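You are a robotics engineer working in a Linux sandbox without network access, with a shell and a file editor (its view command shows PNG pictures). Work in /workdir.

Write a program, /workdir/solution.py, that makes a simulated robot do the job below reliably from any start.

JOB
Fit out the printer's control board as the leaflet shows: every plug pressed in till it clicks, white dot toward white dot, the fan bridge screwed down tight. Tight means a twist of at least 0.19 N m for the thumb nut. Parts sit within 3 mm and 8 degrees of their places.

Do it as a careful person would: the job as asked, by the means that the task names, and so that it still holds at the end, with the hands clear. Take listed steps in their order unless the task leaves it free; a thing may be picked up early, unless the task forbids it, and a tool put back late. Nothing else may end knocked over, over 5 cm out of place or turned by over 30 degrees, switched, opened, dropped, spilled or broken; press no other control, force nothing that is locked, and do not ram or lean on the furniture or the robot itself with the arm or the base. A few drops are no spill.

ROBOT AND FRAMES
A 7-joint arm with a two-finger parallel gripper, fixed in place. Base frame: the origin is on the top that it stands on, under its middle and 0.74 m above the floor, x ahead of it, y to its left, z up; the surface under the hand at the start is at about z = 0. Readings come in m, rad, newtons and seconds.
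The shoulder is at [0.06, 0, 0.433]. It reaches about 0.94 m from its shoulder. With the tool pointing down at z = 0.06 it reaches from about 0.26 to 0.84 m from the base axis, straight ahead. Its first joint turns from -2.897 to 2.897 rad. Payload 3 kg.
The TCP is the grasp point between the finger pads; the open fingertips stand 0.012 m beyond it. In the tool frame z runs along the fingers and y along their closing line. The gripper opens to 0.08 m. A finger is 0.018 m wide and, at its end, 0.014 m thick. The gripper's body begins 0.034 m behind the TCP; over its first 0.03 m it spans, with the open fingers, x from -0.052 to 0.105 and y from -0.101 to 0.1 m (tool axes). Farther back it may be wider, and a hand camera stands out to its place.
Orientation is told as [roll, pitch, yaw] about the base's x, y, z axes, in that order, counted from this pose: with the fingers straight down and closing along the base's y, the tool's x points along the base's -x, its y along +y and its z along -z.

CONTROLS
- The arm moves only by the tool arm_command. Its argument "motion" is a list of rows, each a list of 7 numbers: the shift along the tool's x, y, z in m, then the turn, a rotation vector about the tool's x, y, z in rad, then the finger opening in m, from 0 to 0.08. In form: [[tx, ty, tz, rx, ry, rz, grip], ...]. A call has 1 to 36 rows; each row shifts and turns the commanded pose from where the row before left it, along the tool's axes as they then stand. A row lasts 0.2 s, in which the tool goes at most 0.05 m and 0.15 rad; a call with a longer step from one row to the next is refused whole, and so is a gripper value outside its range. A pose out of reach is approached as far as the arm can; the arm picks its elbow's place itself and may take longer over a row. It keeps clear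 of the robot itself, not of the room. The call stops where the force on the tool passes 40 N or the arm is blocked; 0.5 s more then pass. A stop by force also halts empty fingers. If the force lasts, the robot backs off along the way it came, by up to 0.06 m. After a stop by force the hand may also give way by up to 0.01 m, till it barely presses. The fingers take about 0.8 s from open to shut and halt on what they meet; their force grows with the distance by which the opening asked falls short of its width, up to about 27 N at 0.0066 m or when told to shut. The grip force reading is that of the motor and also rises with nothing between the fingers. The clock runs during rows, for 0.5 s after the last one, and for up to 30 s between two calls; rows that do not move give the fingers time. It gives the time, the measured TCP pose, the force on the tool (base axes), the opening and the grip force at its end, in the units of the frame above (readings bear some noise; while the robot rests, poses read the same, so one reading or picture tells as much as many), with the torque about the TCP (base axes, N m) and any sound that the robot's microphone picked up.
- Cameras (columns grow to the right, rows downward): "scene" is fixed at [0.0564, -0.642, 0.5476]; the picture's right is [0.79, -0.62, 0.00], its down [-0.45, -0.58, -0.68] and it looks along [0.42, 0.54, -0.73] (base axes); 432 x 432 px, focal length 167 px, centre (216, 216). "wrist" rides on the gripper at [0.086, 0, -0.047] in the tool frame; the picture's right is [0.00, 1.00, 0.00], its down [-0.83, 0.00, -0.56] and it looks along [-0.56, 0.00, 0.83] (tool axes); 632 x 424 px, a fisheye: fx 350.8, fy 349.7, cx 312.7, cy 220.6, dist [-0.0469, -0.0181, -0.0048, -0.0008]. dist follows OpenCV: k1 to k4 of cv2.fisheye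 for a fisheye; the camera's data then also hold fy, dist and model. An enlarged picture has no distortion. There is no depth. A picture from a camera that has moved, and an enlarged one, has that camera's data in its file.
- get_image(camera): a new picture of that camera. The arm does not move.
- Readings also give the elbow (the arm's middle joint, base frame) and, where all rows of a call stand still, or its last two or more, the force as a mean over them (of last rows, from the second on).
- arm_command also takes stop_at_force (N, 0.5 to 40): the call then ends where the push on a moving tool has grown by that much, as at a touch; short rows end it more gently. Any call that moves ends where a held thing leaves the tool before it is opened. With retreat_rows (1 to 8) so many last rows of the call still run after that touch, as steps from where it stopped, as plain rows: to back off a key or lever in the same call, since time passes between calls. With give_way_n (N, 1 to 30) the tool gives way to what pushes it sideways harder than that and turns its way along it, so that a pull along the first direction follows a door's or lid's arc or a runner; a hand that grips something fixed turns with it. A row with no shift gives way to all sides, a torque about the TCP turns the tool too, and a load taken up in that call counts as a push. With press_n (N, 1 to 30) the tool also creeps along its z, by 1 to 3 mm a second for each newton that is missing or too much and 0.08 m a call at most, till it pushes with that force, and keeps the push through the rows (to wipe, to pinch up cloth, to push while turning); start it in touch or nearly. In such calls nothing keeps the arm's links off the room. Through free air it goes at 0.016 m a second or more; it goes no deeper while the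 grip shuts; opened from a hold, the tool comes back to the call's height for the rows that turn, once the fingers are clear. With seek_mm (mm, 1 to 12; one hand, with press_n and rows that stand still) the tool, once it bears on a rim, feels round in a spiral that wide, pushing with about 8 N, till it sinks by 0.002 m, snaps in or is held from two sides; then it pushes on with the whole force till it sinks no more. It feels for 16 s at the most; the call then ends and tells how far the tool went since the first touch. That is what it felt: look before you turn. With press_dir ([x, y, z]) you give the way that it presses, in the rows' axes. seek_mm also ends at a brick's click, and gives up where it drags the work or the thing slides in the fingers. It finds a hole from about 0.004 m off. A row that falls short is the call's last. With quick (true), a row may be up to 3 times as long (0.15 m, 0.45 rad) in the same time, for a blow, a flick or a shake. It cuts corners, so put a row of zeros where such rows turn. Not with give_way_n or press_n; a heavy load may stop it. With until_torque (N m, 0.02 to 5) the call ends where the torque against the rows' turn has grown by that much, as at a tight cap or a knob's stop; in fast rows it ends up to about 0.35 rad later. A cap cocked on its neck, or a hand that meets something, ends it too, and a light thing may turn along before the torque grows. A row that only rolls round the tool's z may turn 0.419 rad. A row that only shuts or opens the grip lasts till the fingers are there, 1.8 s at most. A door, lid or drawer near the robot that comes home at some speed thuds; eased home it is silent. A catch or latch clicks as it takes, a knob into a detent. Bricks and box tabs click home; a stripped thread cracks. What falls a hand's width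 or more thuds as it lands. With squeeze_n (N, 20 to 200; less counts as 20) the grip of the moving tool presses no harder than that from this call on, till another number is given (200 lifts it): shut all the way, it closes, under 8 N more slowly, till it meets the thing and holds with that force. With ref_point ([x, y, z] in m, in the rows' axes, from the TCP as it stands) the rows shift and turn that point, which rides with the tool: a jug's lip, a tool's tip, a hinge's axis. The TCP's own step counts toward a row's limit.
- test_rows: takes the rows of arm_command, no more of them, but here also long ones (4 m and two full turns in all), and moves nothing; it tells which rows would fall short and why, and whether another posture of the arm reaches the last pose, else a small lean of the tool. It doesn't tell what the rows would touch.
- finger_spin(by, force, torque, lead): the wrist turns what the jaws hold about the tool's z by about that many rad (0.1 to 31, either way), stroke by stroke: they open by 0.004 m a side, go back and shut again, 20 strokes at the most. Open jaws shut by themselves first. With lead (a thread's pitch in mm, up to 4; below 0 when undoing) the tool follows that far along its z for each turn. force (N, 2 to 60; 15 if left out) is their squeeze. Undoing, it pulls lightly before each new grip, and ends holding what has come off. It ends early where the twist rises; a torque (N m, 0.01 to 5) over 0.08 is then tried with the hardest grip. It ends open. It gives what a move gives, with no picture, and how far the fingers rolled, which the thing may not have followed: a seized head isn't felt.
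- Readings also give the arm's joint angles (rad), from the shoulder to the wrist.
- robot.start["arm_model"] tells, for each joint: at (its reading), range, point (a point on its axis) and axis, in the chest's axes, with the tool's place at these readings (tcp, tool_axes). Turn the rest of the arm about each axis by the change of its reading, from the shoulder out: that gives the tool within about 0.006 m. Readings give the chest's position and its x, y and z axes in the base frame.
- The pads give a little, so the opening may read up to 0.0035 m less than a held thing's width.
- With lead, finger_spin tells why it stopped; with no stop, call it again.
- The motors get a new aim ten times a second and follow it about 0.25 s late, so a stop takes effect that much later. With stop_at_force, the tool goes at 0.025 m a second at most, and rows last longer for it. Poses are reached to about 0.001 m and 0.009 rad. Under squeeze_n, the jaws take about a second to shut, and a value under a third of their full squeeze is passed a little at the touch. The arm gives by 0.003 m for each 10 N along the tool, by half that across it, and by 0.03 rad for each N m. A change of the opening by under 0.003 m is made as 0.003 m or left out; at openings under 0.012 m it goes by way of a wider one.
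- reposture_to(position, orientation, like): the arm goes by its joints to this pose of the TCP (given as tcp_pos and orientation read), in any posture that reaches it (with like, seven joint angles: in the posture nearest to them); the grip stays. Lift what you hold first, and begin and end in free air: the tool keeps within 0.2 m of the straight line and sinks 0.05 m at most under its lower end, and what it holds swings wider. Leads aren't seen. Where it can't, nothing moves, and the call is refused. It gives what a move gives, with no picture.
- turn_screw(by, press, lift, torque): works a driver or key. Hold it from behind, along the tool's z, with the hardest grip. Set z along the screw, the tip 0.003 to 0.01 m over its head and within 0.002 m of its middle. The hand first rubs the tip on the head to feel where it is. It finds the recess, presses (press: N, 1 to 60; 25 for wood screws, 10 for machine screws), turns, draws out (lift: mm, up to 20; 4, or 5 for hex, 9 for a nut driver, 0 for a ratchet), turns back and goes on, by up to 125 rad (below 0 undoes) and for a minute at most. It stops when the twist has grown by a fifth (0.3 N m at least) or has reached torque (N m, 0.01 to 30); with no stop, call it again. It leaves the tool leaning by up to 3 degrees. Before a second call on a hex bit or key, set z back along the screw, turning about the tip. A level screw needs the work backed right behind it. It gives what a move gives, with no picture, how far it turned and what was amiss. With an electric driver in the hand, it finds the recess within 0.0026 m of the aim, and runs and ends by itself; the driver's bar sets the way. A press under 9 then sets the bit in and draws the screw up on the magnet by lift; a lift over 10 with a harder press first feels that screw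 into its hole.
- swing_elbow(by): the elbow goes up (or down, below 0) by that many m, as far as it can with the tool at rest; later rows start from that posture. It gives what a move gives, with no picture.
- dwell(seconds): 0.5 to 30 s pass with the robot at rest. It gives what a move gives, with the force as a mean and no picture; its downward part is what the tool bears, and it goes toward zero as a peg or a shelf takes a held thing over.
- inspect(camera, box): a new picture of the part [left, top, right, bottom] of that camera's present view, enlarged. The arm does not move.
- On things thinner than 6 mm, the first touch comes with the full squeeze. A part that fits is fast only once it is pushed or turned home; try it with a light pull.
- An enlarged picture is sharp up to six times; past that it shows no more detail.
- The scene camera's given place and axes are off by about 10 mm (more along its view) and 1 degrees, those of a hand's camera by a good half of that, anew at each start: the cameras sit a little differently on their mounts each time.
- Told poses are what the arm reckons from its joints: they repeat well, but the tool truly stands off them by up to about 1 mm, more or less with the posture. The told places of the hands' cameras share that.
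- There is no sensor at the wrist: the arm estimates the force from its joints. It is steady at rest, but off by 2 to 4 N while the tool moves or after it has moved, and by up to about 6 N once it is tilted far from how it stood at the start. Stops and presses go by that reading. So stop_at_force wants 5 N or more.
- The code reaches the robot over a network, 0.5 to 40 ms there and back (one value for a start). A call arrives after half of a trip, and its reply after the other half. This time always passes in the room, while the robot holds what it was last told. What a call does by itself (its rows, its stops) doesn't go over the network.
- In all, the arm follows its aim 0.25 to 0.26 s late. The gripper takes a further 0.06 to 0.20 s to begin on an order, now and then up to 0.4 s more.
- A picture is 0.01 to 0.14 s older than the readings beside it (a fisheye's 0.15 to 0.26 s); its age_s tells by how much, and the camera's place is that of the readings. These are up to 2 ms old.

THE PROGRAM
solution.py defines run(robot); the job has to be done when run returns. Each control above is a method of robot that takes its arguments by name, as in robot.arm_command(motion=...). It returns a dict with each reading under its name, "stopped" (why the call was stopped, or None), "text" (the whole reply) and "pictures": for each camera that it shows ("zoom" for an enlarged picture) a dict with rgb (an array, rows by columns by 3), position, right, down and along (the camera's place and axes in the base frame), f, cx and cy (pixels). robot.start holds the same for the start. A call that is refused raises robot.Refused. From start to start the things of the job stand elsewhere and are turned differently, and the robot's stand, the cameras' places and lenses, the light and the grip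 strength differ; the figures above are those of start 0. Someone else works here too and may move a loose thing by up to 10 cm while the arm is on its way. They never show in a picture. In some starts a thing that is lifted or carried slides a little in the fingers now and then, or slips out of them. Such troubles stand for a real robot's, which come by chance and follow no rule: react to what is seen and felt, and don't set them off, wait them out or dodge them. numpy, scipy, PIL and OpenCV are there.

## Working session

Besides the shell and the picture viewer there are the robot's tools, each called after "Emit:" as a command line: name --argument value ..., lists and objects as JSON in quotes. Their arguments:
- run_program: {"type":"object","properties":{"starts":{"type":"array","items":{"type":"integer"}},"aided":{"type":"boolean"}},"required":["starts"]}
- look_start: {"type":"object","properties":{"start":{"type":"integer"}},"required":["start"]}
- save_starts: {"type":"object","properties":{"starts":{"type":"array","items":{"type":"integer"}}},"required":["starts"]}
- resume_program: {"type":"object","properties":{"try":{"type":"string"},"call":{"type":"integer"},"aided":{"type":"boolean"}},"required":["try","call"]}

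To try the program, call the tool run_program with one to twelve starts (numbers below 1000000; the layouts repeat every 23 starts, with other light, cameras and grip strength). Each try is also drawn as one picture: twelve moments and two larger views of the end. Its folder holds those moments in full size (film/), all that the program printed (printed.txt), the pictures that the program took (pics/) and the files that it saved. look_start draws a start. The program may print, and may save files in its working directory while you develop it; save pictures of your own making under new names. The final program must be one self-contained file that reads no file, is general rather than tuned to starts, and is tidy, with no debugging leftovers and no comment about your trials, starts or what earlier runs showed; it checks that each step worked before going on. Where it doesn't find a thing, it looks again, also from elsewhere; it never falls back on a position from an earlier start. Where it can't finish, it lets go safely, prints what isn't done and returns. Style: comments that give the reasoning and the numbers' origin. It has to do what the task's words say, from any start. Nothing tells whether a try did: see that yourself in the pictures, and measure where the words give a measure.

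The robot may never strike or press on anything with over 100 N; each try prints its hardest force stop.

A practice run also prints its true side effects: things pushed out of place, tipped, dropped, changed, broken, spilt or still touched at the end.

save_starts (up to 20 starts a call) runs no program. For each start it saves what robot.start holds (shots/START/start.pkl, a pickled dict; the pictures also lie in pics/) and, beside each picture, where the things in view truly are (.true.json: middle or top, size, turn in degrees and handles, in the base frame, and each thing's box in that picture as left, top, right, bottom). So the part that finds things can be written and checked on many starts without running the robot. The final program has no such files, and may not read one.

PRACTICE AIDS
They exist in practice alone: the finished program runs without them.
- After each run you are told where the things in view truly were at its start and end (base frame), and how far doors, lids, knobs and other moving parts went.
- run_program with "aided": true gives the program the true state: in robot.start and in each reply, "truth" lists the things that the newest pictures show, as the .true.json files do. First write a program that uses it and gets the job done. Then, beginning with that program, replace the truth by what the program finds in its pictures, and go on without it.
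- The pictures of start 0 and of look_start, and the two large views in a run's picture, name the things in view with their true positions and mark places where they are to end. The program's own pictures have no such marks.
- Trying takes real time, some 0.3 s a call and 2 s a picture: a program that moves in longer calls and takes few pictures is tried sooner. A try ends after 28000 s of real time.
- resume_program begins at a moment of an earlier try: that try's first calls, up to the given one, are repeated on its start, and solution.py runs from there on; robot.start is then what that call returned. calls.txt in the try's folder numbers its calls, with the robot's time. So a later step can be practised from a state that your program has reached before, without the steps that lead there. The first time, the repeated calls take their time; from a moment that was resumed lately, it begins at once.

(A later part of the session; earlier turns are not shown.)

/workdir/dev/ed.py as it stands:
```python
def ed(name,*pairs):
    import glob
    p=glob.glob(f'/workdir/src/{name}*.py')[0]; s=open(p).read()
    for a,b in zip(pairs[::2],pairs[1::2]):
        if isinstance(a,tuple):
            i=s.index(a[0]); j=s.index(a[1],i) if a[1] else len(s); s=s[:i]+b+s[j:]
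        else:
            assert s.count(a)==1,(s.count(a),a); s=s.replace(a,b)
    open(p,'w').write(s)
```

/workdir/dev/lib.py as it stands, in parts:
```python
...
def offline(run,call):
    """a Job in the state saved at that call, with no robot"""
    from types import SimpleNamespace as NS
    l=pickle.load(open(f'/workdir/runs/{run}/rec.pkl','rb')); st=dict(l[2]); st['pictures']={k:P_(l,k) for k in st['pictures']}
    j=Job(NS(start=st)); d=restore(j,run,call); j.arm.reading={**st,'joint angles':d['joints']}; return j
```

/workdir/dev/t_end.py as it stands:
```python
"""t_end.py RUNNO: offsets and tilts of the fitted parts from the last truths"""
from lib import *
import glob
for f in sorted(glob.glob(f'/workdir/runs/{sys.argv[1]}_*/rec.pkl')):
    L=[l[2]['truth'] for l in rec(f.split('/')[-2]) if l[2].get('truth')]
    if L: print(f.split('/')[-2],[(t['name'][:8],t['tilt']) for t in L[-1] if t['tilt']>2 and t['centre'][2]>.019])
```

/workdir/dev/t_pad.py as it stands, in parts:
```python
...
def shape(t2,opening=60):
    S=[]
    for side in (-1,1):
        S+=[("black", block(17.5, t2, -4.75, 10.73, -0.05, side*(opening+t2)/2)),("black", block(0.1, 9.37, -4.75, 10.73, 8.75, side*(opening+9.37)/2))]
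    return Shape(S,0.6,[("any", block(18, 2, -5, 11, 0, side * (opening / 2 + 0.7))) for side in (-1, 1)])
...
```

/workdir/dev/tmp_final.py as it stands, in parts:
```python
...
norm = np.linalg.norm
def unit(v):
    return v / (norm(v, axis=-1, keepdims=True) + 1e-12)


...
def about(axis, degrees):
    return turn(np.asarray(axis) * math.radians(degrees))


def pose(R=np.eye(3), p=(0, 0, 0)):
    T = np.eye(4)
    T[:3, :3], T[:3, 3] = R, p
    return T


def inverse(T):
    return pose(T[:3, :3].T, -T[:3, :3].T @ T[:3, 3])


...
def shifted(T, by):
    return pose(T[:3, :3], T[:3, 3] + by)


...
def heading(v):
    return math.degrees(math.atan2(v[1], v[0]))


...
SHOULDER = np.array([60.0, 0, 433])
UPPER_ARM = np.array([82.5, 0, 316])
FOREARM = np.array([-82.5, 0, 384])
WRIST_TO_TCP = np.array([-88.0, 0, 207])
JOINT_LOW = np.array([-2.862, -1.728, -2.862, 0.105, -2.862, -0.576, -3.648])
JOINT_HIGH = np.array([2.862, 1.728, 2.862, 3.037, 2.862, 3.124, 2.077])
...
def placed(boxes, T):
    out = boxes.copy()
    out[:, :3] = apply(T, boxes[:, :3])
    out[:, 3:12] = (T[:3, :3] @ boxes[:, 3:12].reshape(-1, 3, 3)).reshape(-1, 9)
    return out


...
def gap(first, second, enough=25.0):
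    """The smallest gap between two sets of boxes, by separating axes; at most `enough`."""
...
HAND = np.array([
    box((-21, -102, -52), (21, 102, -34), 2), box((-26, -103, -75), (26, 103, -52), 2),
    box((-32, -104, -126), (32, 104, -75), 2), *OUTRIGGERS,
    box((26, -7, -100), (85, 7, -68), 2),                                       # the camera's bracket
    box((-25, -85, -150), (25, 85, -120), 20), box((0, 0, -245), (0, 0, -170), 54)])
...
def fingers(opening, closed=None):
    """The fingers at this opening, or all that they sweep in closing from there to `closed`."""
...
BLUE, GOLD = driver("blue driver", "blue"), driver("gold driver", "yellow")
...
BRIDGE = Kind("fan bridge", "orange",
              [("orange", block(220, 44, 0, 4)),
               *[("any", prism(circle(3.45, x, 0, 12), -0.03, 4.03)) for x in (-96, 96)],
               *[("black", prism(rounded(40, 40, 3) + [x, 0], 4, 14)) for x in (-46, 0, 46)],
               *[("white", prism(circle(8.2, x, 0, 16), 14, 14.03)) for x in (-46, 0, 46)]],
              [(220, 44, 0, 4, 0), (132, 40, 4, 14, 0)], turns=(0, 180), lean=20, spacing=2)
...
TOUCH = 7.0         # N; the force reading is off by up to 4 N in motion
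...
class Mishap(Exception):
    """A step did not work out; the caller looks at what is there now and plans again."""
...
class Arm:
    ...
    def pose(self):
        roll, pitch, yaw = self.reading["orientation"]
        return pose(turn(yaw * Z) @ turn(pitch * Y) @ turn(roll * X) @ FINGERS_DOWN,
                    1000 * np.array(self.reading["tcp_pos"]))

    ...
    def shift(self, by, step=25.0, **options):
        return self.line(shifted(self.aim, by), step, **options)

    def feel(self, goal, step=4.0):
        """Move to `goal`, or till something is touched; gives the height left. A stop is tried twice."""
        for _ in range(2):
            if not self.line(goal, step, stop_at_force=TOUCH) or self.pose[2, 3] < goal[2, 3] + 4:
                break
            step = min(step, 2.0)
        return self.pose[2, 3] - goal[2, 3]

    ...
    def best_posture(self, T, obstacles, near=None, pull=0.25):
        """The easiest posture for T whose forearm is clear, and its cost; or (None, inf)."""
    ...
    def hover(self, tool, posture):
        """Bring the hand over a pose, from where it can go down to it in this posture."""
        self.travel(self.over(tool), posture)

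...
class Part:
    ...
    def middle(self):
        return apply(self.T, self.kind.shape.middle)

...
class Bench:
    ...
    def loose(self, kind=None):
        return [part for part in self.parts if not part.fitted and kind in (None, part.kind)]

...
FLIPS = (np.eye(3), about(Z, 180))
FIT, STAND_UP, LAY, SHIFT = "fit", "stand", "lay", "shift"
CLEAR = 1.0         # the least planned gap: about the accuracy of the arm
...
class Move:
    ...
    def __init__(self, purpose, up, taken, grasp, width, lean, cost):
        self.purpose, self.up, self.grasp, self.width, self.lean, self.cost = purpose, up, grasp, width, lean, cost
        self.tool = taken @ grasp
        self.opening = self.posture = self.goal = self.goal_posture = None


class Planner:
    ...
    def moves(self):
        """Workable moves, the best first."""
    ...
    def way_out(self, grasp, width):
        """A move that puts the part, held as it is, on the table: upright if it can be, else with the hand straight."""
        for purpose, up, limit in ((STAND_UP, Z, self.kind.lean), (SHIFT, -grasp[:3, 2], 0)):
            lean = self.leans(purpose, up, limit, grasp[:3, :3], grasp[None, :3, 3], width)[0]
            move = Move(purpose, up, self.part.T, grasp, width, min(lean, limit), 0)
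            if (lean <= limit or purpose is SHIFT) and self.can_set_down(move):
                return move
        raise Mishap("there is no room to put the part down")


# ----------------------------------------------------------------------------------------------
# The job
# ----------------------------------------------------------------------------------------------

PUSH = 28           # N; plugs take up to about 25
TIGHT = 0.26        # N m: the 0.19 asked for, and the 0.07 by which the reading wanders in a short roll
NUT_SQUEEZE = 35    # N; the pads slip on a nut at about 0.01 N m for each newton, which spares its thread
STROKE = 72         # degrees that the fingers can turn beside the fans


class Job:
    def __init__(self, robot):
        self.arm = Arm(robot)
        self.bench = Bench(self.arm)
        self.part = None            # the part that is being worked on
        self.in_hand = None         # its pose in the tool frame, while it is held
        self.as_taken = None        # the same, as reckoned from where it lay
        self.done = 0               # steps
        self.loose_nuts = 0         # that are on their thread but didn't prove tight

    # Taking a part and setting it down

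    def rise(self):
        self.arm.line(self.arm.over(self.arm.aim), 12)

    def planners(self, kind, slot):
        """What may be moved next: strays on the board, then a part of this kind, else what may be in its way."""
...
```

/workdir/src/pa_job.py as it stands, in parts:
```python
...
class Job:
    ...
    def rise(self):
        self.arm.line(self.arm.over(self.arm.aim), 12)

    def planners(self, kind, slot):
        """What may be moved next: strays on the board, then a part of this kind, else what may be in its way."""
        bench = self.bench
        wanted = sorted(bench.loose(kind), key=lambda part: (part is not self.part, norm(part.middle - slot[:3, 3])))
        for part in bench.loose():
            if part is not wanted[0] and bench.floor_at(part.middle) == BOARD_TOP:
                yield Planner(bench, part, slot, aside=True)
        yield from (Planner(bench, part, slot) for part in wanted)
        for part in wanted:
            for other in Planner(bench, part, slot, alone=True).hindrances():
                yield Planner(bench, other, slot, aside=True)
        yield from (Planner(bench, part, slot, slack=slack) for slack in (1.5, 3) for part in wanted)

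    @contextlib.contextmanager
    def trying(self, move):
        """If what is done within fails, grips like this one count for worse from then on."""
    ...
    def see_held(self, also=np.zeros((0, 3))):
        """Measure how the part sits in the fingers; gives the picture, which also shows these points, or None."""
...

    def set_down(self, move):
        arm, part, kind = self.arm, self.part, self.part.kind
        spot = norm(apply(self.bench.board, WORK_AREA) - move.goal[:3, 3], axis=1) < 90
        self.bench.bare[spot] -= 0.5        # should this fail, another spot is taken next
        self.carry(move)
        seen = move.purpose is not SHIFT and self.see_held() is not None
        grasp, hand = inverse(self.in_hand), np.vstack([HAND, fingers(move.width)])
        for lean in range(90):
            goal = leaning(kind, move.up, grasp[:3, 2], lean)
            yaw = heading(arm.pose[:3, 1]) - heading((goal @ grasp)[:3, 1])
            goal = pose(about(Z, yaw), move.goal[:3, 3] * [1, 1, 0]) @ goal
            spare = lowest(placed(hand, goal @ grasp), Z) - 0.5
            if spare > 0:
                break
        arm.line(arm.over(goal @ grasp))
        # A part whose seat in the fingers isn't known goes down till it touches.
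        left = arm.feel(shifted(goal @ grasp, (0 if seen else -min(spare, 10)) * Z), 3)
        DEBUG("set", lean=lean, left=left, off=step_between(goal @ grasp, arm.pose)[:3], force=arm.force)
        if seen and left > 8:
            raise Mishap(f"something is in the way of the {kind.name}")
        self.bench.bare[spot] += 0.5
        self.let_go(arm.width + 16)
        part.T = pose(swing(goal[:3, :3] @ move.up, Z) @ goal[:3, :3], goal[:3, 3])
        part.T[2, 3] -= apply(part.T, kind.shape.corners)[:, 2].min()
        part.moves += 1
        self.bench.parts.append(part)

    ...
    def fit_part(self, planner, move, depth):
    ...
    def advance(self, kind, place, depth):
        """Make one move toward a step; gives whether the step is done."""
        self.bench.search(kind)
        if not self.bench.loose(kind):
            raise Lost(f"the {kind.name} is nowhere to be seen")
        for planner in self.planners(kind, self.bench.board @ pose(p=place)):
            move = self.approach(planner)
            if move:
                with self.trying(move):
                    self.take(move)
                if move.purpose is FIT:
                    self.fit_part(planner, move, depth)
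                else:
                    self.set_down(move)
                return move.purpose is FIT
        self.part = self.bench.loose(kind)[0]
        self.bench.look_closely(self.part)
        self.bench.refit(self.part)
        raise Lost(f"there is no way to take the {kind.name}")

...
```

View /workdir/runs/040_start120/film.png

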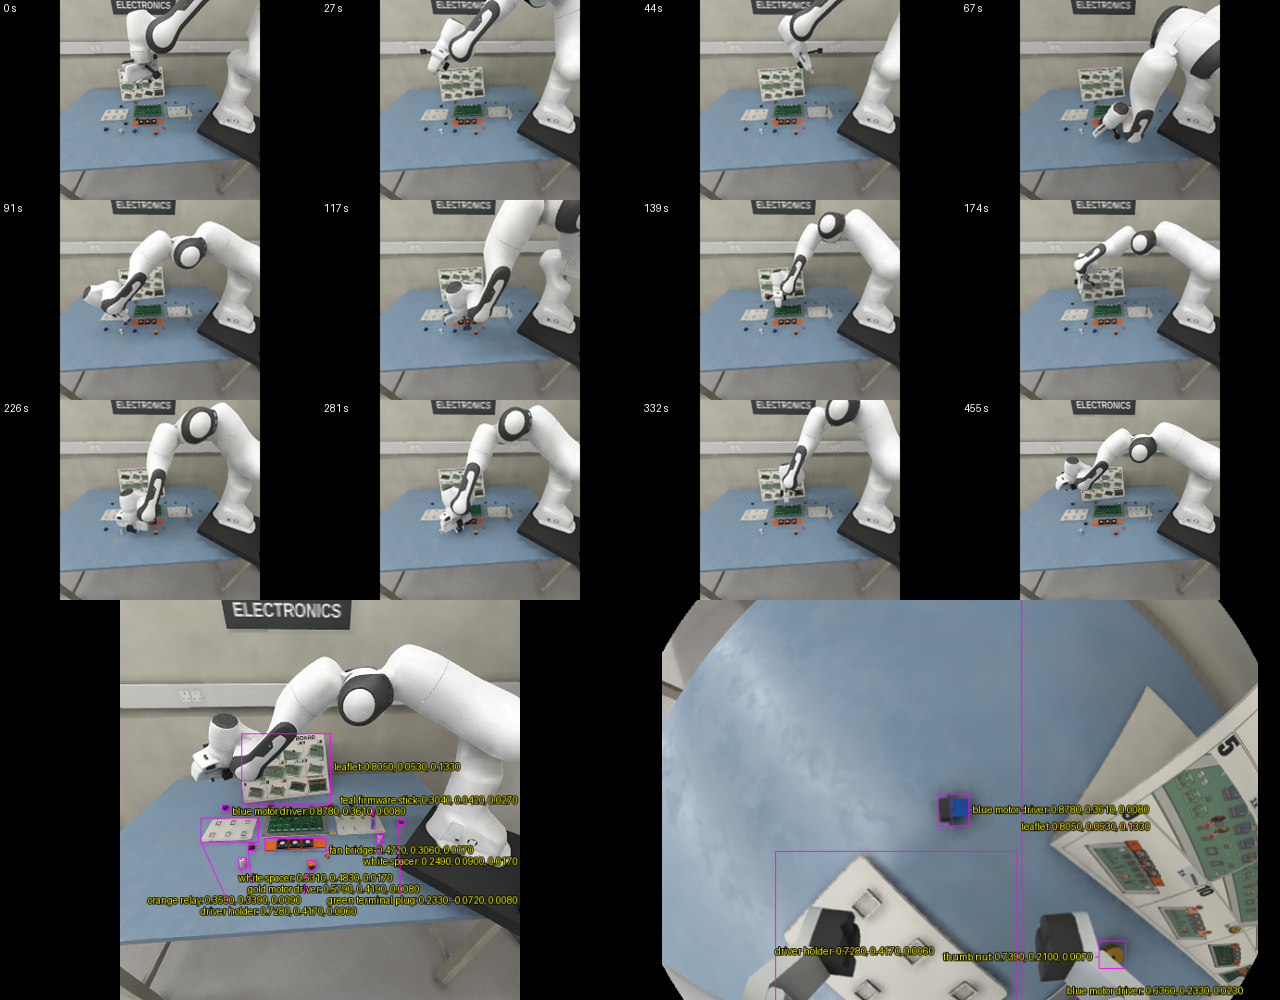

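```bash
cd /workdir/dev; grep -h "plan fan" ../runs/038*/log.txt | cut -c1-140 | head -3; python t_end.py 038 | cut -c1-200; python - <<'E'
from ed import ed
ed('p9', '''        raise Mishap("there is no room to put the part down")
''', '''        raise Mishap("there is no room to put the part down")


class Fetcher(Planner):
    """Plans to take the bridge and, before it is set down again, to push a part that is out of reach in with it."""

    def __init__(self, bench, bridge, far):
        super().__init__(bench, bridge, bridge.T, aside=True)
        self.far = far

    def can_set_down(self, move):
        return move.purpose is STAND_UP and self.can_sweep(move) and super().can_set_down(move)

    def can_sweep(self, move):
        """Find a straight stroke of the bridge, its far end dipped to the table just behind the part."""
        far, obstacles = self.far, self.bench.obstacles(but=[self.part, self.far])
        dipped = pose(about(Y, 12), 1.5 * Z) @ pose(FLIPS[int(move.grasp[0, 2] < 0)], -BRIDGE.shape.high[0] * X)
        space = np.vstack([BRIDGE.boxes, placed(np.vstack([HAND, fingers(move.width)]), move.grasp)])
        for a, side in itertools.product((35, 25, 15), (1, -1)):
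            R = about(Z, heading(far.middle - SHOULDER) + side * a)
            start = pose(R, far.middle * [1, 1, 0] + R @ (20, -side * (26 + far.kind.radius), 0)) @ dipped
            stroke = R @ (-40, side * 160, 0)       # 14 degrees off square to the edge, which friction bears
            posture = self.arm.best_posture(start @ move.grasp, obstacles, move.posture, 0.1)[0]
            if posture is not None and all(gap(placed(space, shifted(start, share * stroke)), obstacles, CLEAR) >= CLEAR
                                           for share in np.linspace(0, 1, 6)):
                move.sweep = start, posture, stroke
                return True
        return False
''', 'self.opening = self.posture = self.goal = self.goal_posture = None', 'self.opening = self.posture = self.goal = self.goal_posture = self.sweep = None')
ed('pa', '''for slack in (1.5, 3) for part in wanted)
''', '''for slack in (1.5, 3) for part in wanted)
        yield from (Fetcher(bench, bridge, part) for bridge in bench.loose(BRIDGE) for part in wanted
                    if part is not bridge and norm(part.middle - SHOULDER) > REACH)
''', '''    def set_down(self, move):''', '''    def sweep(self, far, start, posture, stroke):
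        """Push a far part into reach with the edge of the held bridge."""
        arm = self.arm
        self.bench.parts.remove(self.part)
        arm.hover(start @ inverse(self.in_hand), posture)
        if self.see_held() is None or arm.feel(start @ inverse(self.in_hand), 3) > 4:
            raise Mishap(f"the bridge didn't get down behind the {far.kind.name}")
        arm.shift(stroke, 5, stop_at_force=2 * TOUCH)
        self.rise()
        far.T = shifted(far.T, stroke - 9 * unit(stroke))       # less the gap at the start

    def set_down(self, move):''', '''                if move.purpose is FIT:
                    self.fit_part(''', '''                if move.sweep:
                    self.sweep(planner.far, *move.sweep)
                if move.purpose is FIT:
                    self.fit_part(''')
ed('p2', '''JOINT_LOW =''', '''REACH = norm(UPPER_ARM) + norm(FOREARM) + norm(WRIST_TO_TCP)
JOINT_LOW =''')
E
cat > t_x.py <<'E'
from t_fuzz import *
for xy in ((878,361),(900,300),(905,370),(800,540),(850,480),(930,330)):
    j=offline('038_start105',203); b=j.bench; P=b.loose(BLUE)[0]; P.T=shifted(P.T,np.r_[np.array(xy)-P.middle[:2],0]); t=time.time()
    m=next(Fetcher(b,b.loose(BRIDGE)[0],P).moves(),None)
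    print(xy,round(norm((P.middle-SHOULDER)[:2])),None if m is None else (round(m.cost,1),m.width,m.grasp[:3,3],m.tool[2,:3],(m.sweep[0]@m.grasp)[:3,3],m.sweep[1],m.sweep[2],norm((P.middle+m.sweep[2]-SHOULDER)[:2]).round(),m.goal[:3,3]),round(time.time()-t))
E
python t_x.py | sed 's/array//g; s/np.float64//g; s/  */ /g'
```

```text
[442 c741] plan fan bridge purpose=fit cost=1.51 lean=0 width=40.0 opening=56.0 tcp=[ 0.   0.  18.1] up=[ 0. -0. -1.] d=[249.89 153.86]
[444 c745] plan fan bridge purpose=fit cost=1.2 lean=0 width=40.0 opening=56.0 tcp=[ 0.   0.  18.1] up=[-0. -0. -1.] d=[1.33 0.36]
[473 c803] plan fan bridge purpose=fit cost=0.35 lean=0 width=40.0 opening=56.0 tcp=[ 0.   0.  18.1] up=[ 0.    0.02 -1.  ] d=[214.62  47.73
038_start102 []
038_start105 []
038_start106 []
038_start108 []
038_start31 [('wireless', 5)]
038_start37 []
(878, 361) 894 ((6.3), (40.0), ([ 7.34, 0. , 21.4 ]), ([ 0.45, 0.01, -0.89]), ([781.87, 391.48, 46.83]), ([ 0.55, 1.51, -0.1 , 0.65, -0. , 0.74, -2.74]), ([ -15.01, -164.24, 0. ]), (827.0), ([352.98, 352.5 , 0.03])) 0
(900, 300) 892 ((9.5), (40.0), ([-15.21, 0. , 21.25]), ([ 0.78, -0.01, -0.63]), ([817.31, 369.2 , 48.31]), ([ 0.63, 1.58, -0.34, 0.64, -0.41, 0.54, -1.86]), ([ -80.92, -143.71, 0. ]), (775.0), ([352.98, 352.5 , 0.03])) 0
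(905, 370) 922 ((6.6), (40.0), ([13.72, 0. , 21.56]), ([ 0.63, 0.01, -0.78]), ([857.62, 274.68, 48.31]), ([ 0.12, 1.6 , 0.48, 0.64, -0.4 , 0.53, -3.5 ]), ([-131.16, 99.98, 0. ]), (855.0), ([352.98, 352.5 , 0.03])) 0
(800, 540) 916 ((6.3), (40.0), ([10.63, 0. , 21.63]), ([-0.59, -0.01, -0.81]), ([776.23, 439.06, 47.74]), ([ 0.5 , 1.56, 0.1 , 0.62, 0.12, 0.58, -0.5 ]), ([-149.66, 69.29, 0. ]), (848.0), ([366.94, 394.99, 0.03])) 0
(850, 480) 924 ((6.6), (40.0), ([13.72, 0. , 21.56]), ([ 0.63, 0.01, -0.78]), ([815.7 , 379.23, 48.31]), ([ 0.29, 1.62, 0.42, 0.58, -0.3 , 0.55, -3.54]), ([-143.29, 81.67, 0. ]), (857.0), ([352.98, 352.5 , 0.03])) 0
(930, 330) 930 ((6.7), (40.0), ([15. , 0. , 21.42]), ([ 0.67, 0.01, -0.74]), ([876.86, 236.43, 48.44]), ([ 0.12, 1.65, 0.44, 0.54, -0.27, 0.51, -3.58]), ([-125.98, 106.43, 0. ]), (863.0), ([352.98, 352.5 , 0.03])) 0
```

```bash
cd /workdir; ls dev src runs | head -120; wc -l src/*.py solution.py
```

```text
dev:
__pycache__
board.pkl
board2.pkl
build.py
calls.py
e1.py
e2.py
e3.py
ed.py
ex.py
final_v1.py
final_v2.py
fp.py
hard.py
lg.sh
lib.py
lint.py
ln.sh
models.py
mont.py
rec_all.pkl
show.py
slides.pkl
sm.sh
sol_dev.py
src_v1
stats.py
t_105.py
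t_a.py
t_acc.py
t_ba.py
t_board.py
t_board2.py
t_col.py
t_edge.py
t_end.py
t_ent.py
t_fing.py
t_fk.py
t_fuzz.py
t_hid.py
t_hist.py
t_map.py
t_none.py
t_nut.py
t_nut2.py
t_nut3.py
t_off.py
t_pad.py
t_parts.py
t_parts2.py
t_pert.py
t_plan.py
t_plug.py
t_pole.py
t_rec.py
t_rec2.py
t_rec3.py
t_rect.py
t_ref.py
t_rf.py
t_sb.py
t_self.py
t_sl.py
t_sl2.py
t_slip.py
t_sv.py
t_tr.py
t_x.py
tmp_final.py

runs:
003_start0
004_start0
005_start0
006_start0
007_start0
008_start0
009_start0
010_start0
010_start13
010_start16
011_start0
011_start13
012_start0
012_start1
012_start10
012_start11
012_start2
012_start3
012_start4
012_start5
012_start6
012_start7
012_start8
012_start9
013_start12
013_start13
013_start14
013_start15
013_start16
013_start17
013_start18
013_start19
013_start20
013_start21
013_start22
014_start0
014_start3
015_start0
015_start3
016_start0
016_start3
017_start0
018_start0
019_start0
019_start18
019_start22
019_start3
   204 src/p1_geom.py
    78 src/p2_kin.py
    79 src/p3_coll.py
   175 src/p4_things.py
   195 src/p5_view.py
   227 src/p6_find.py
   263 src/p7_arm.py
   414 src/p8_bench.py
   290 src/p9_plan.py
   487 src/pa_job.py
  2355 solution.py
  4767 total
```

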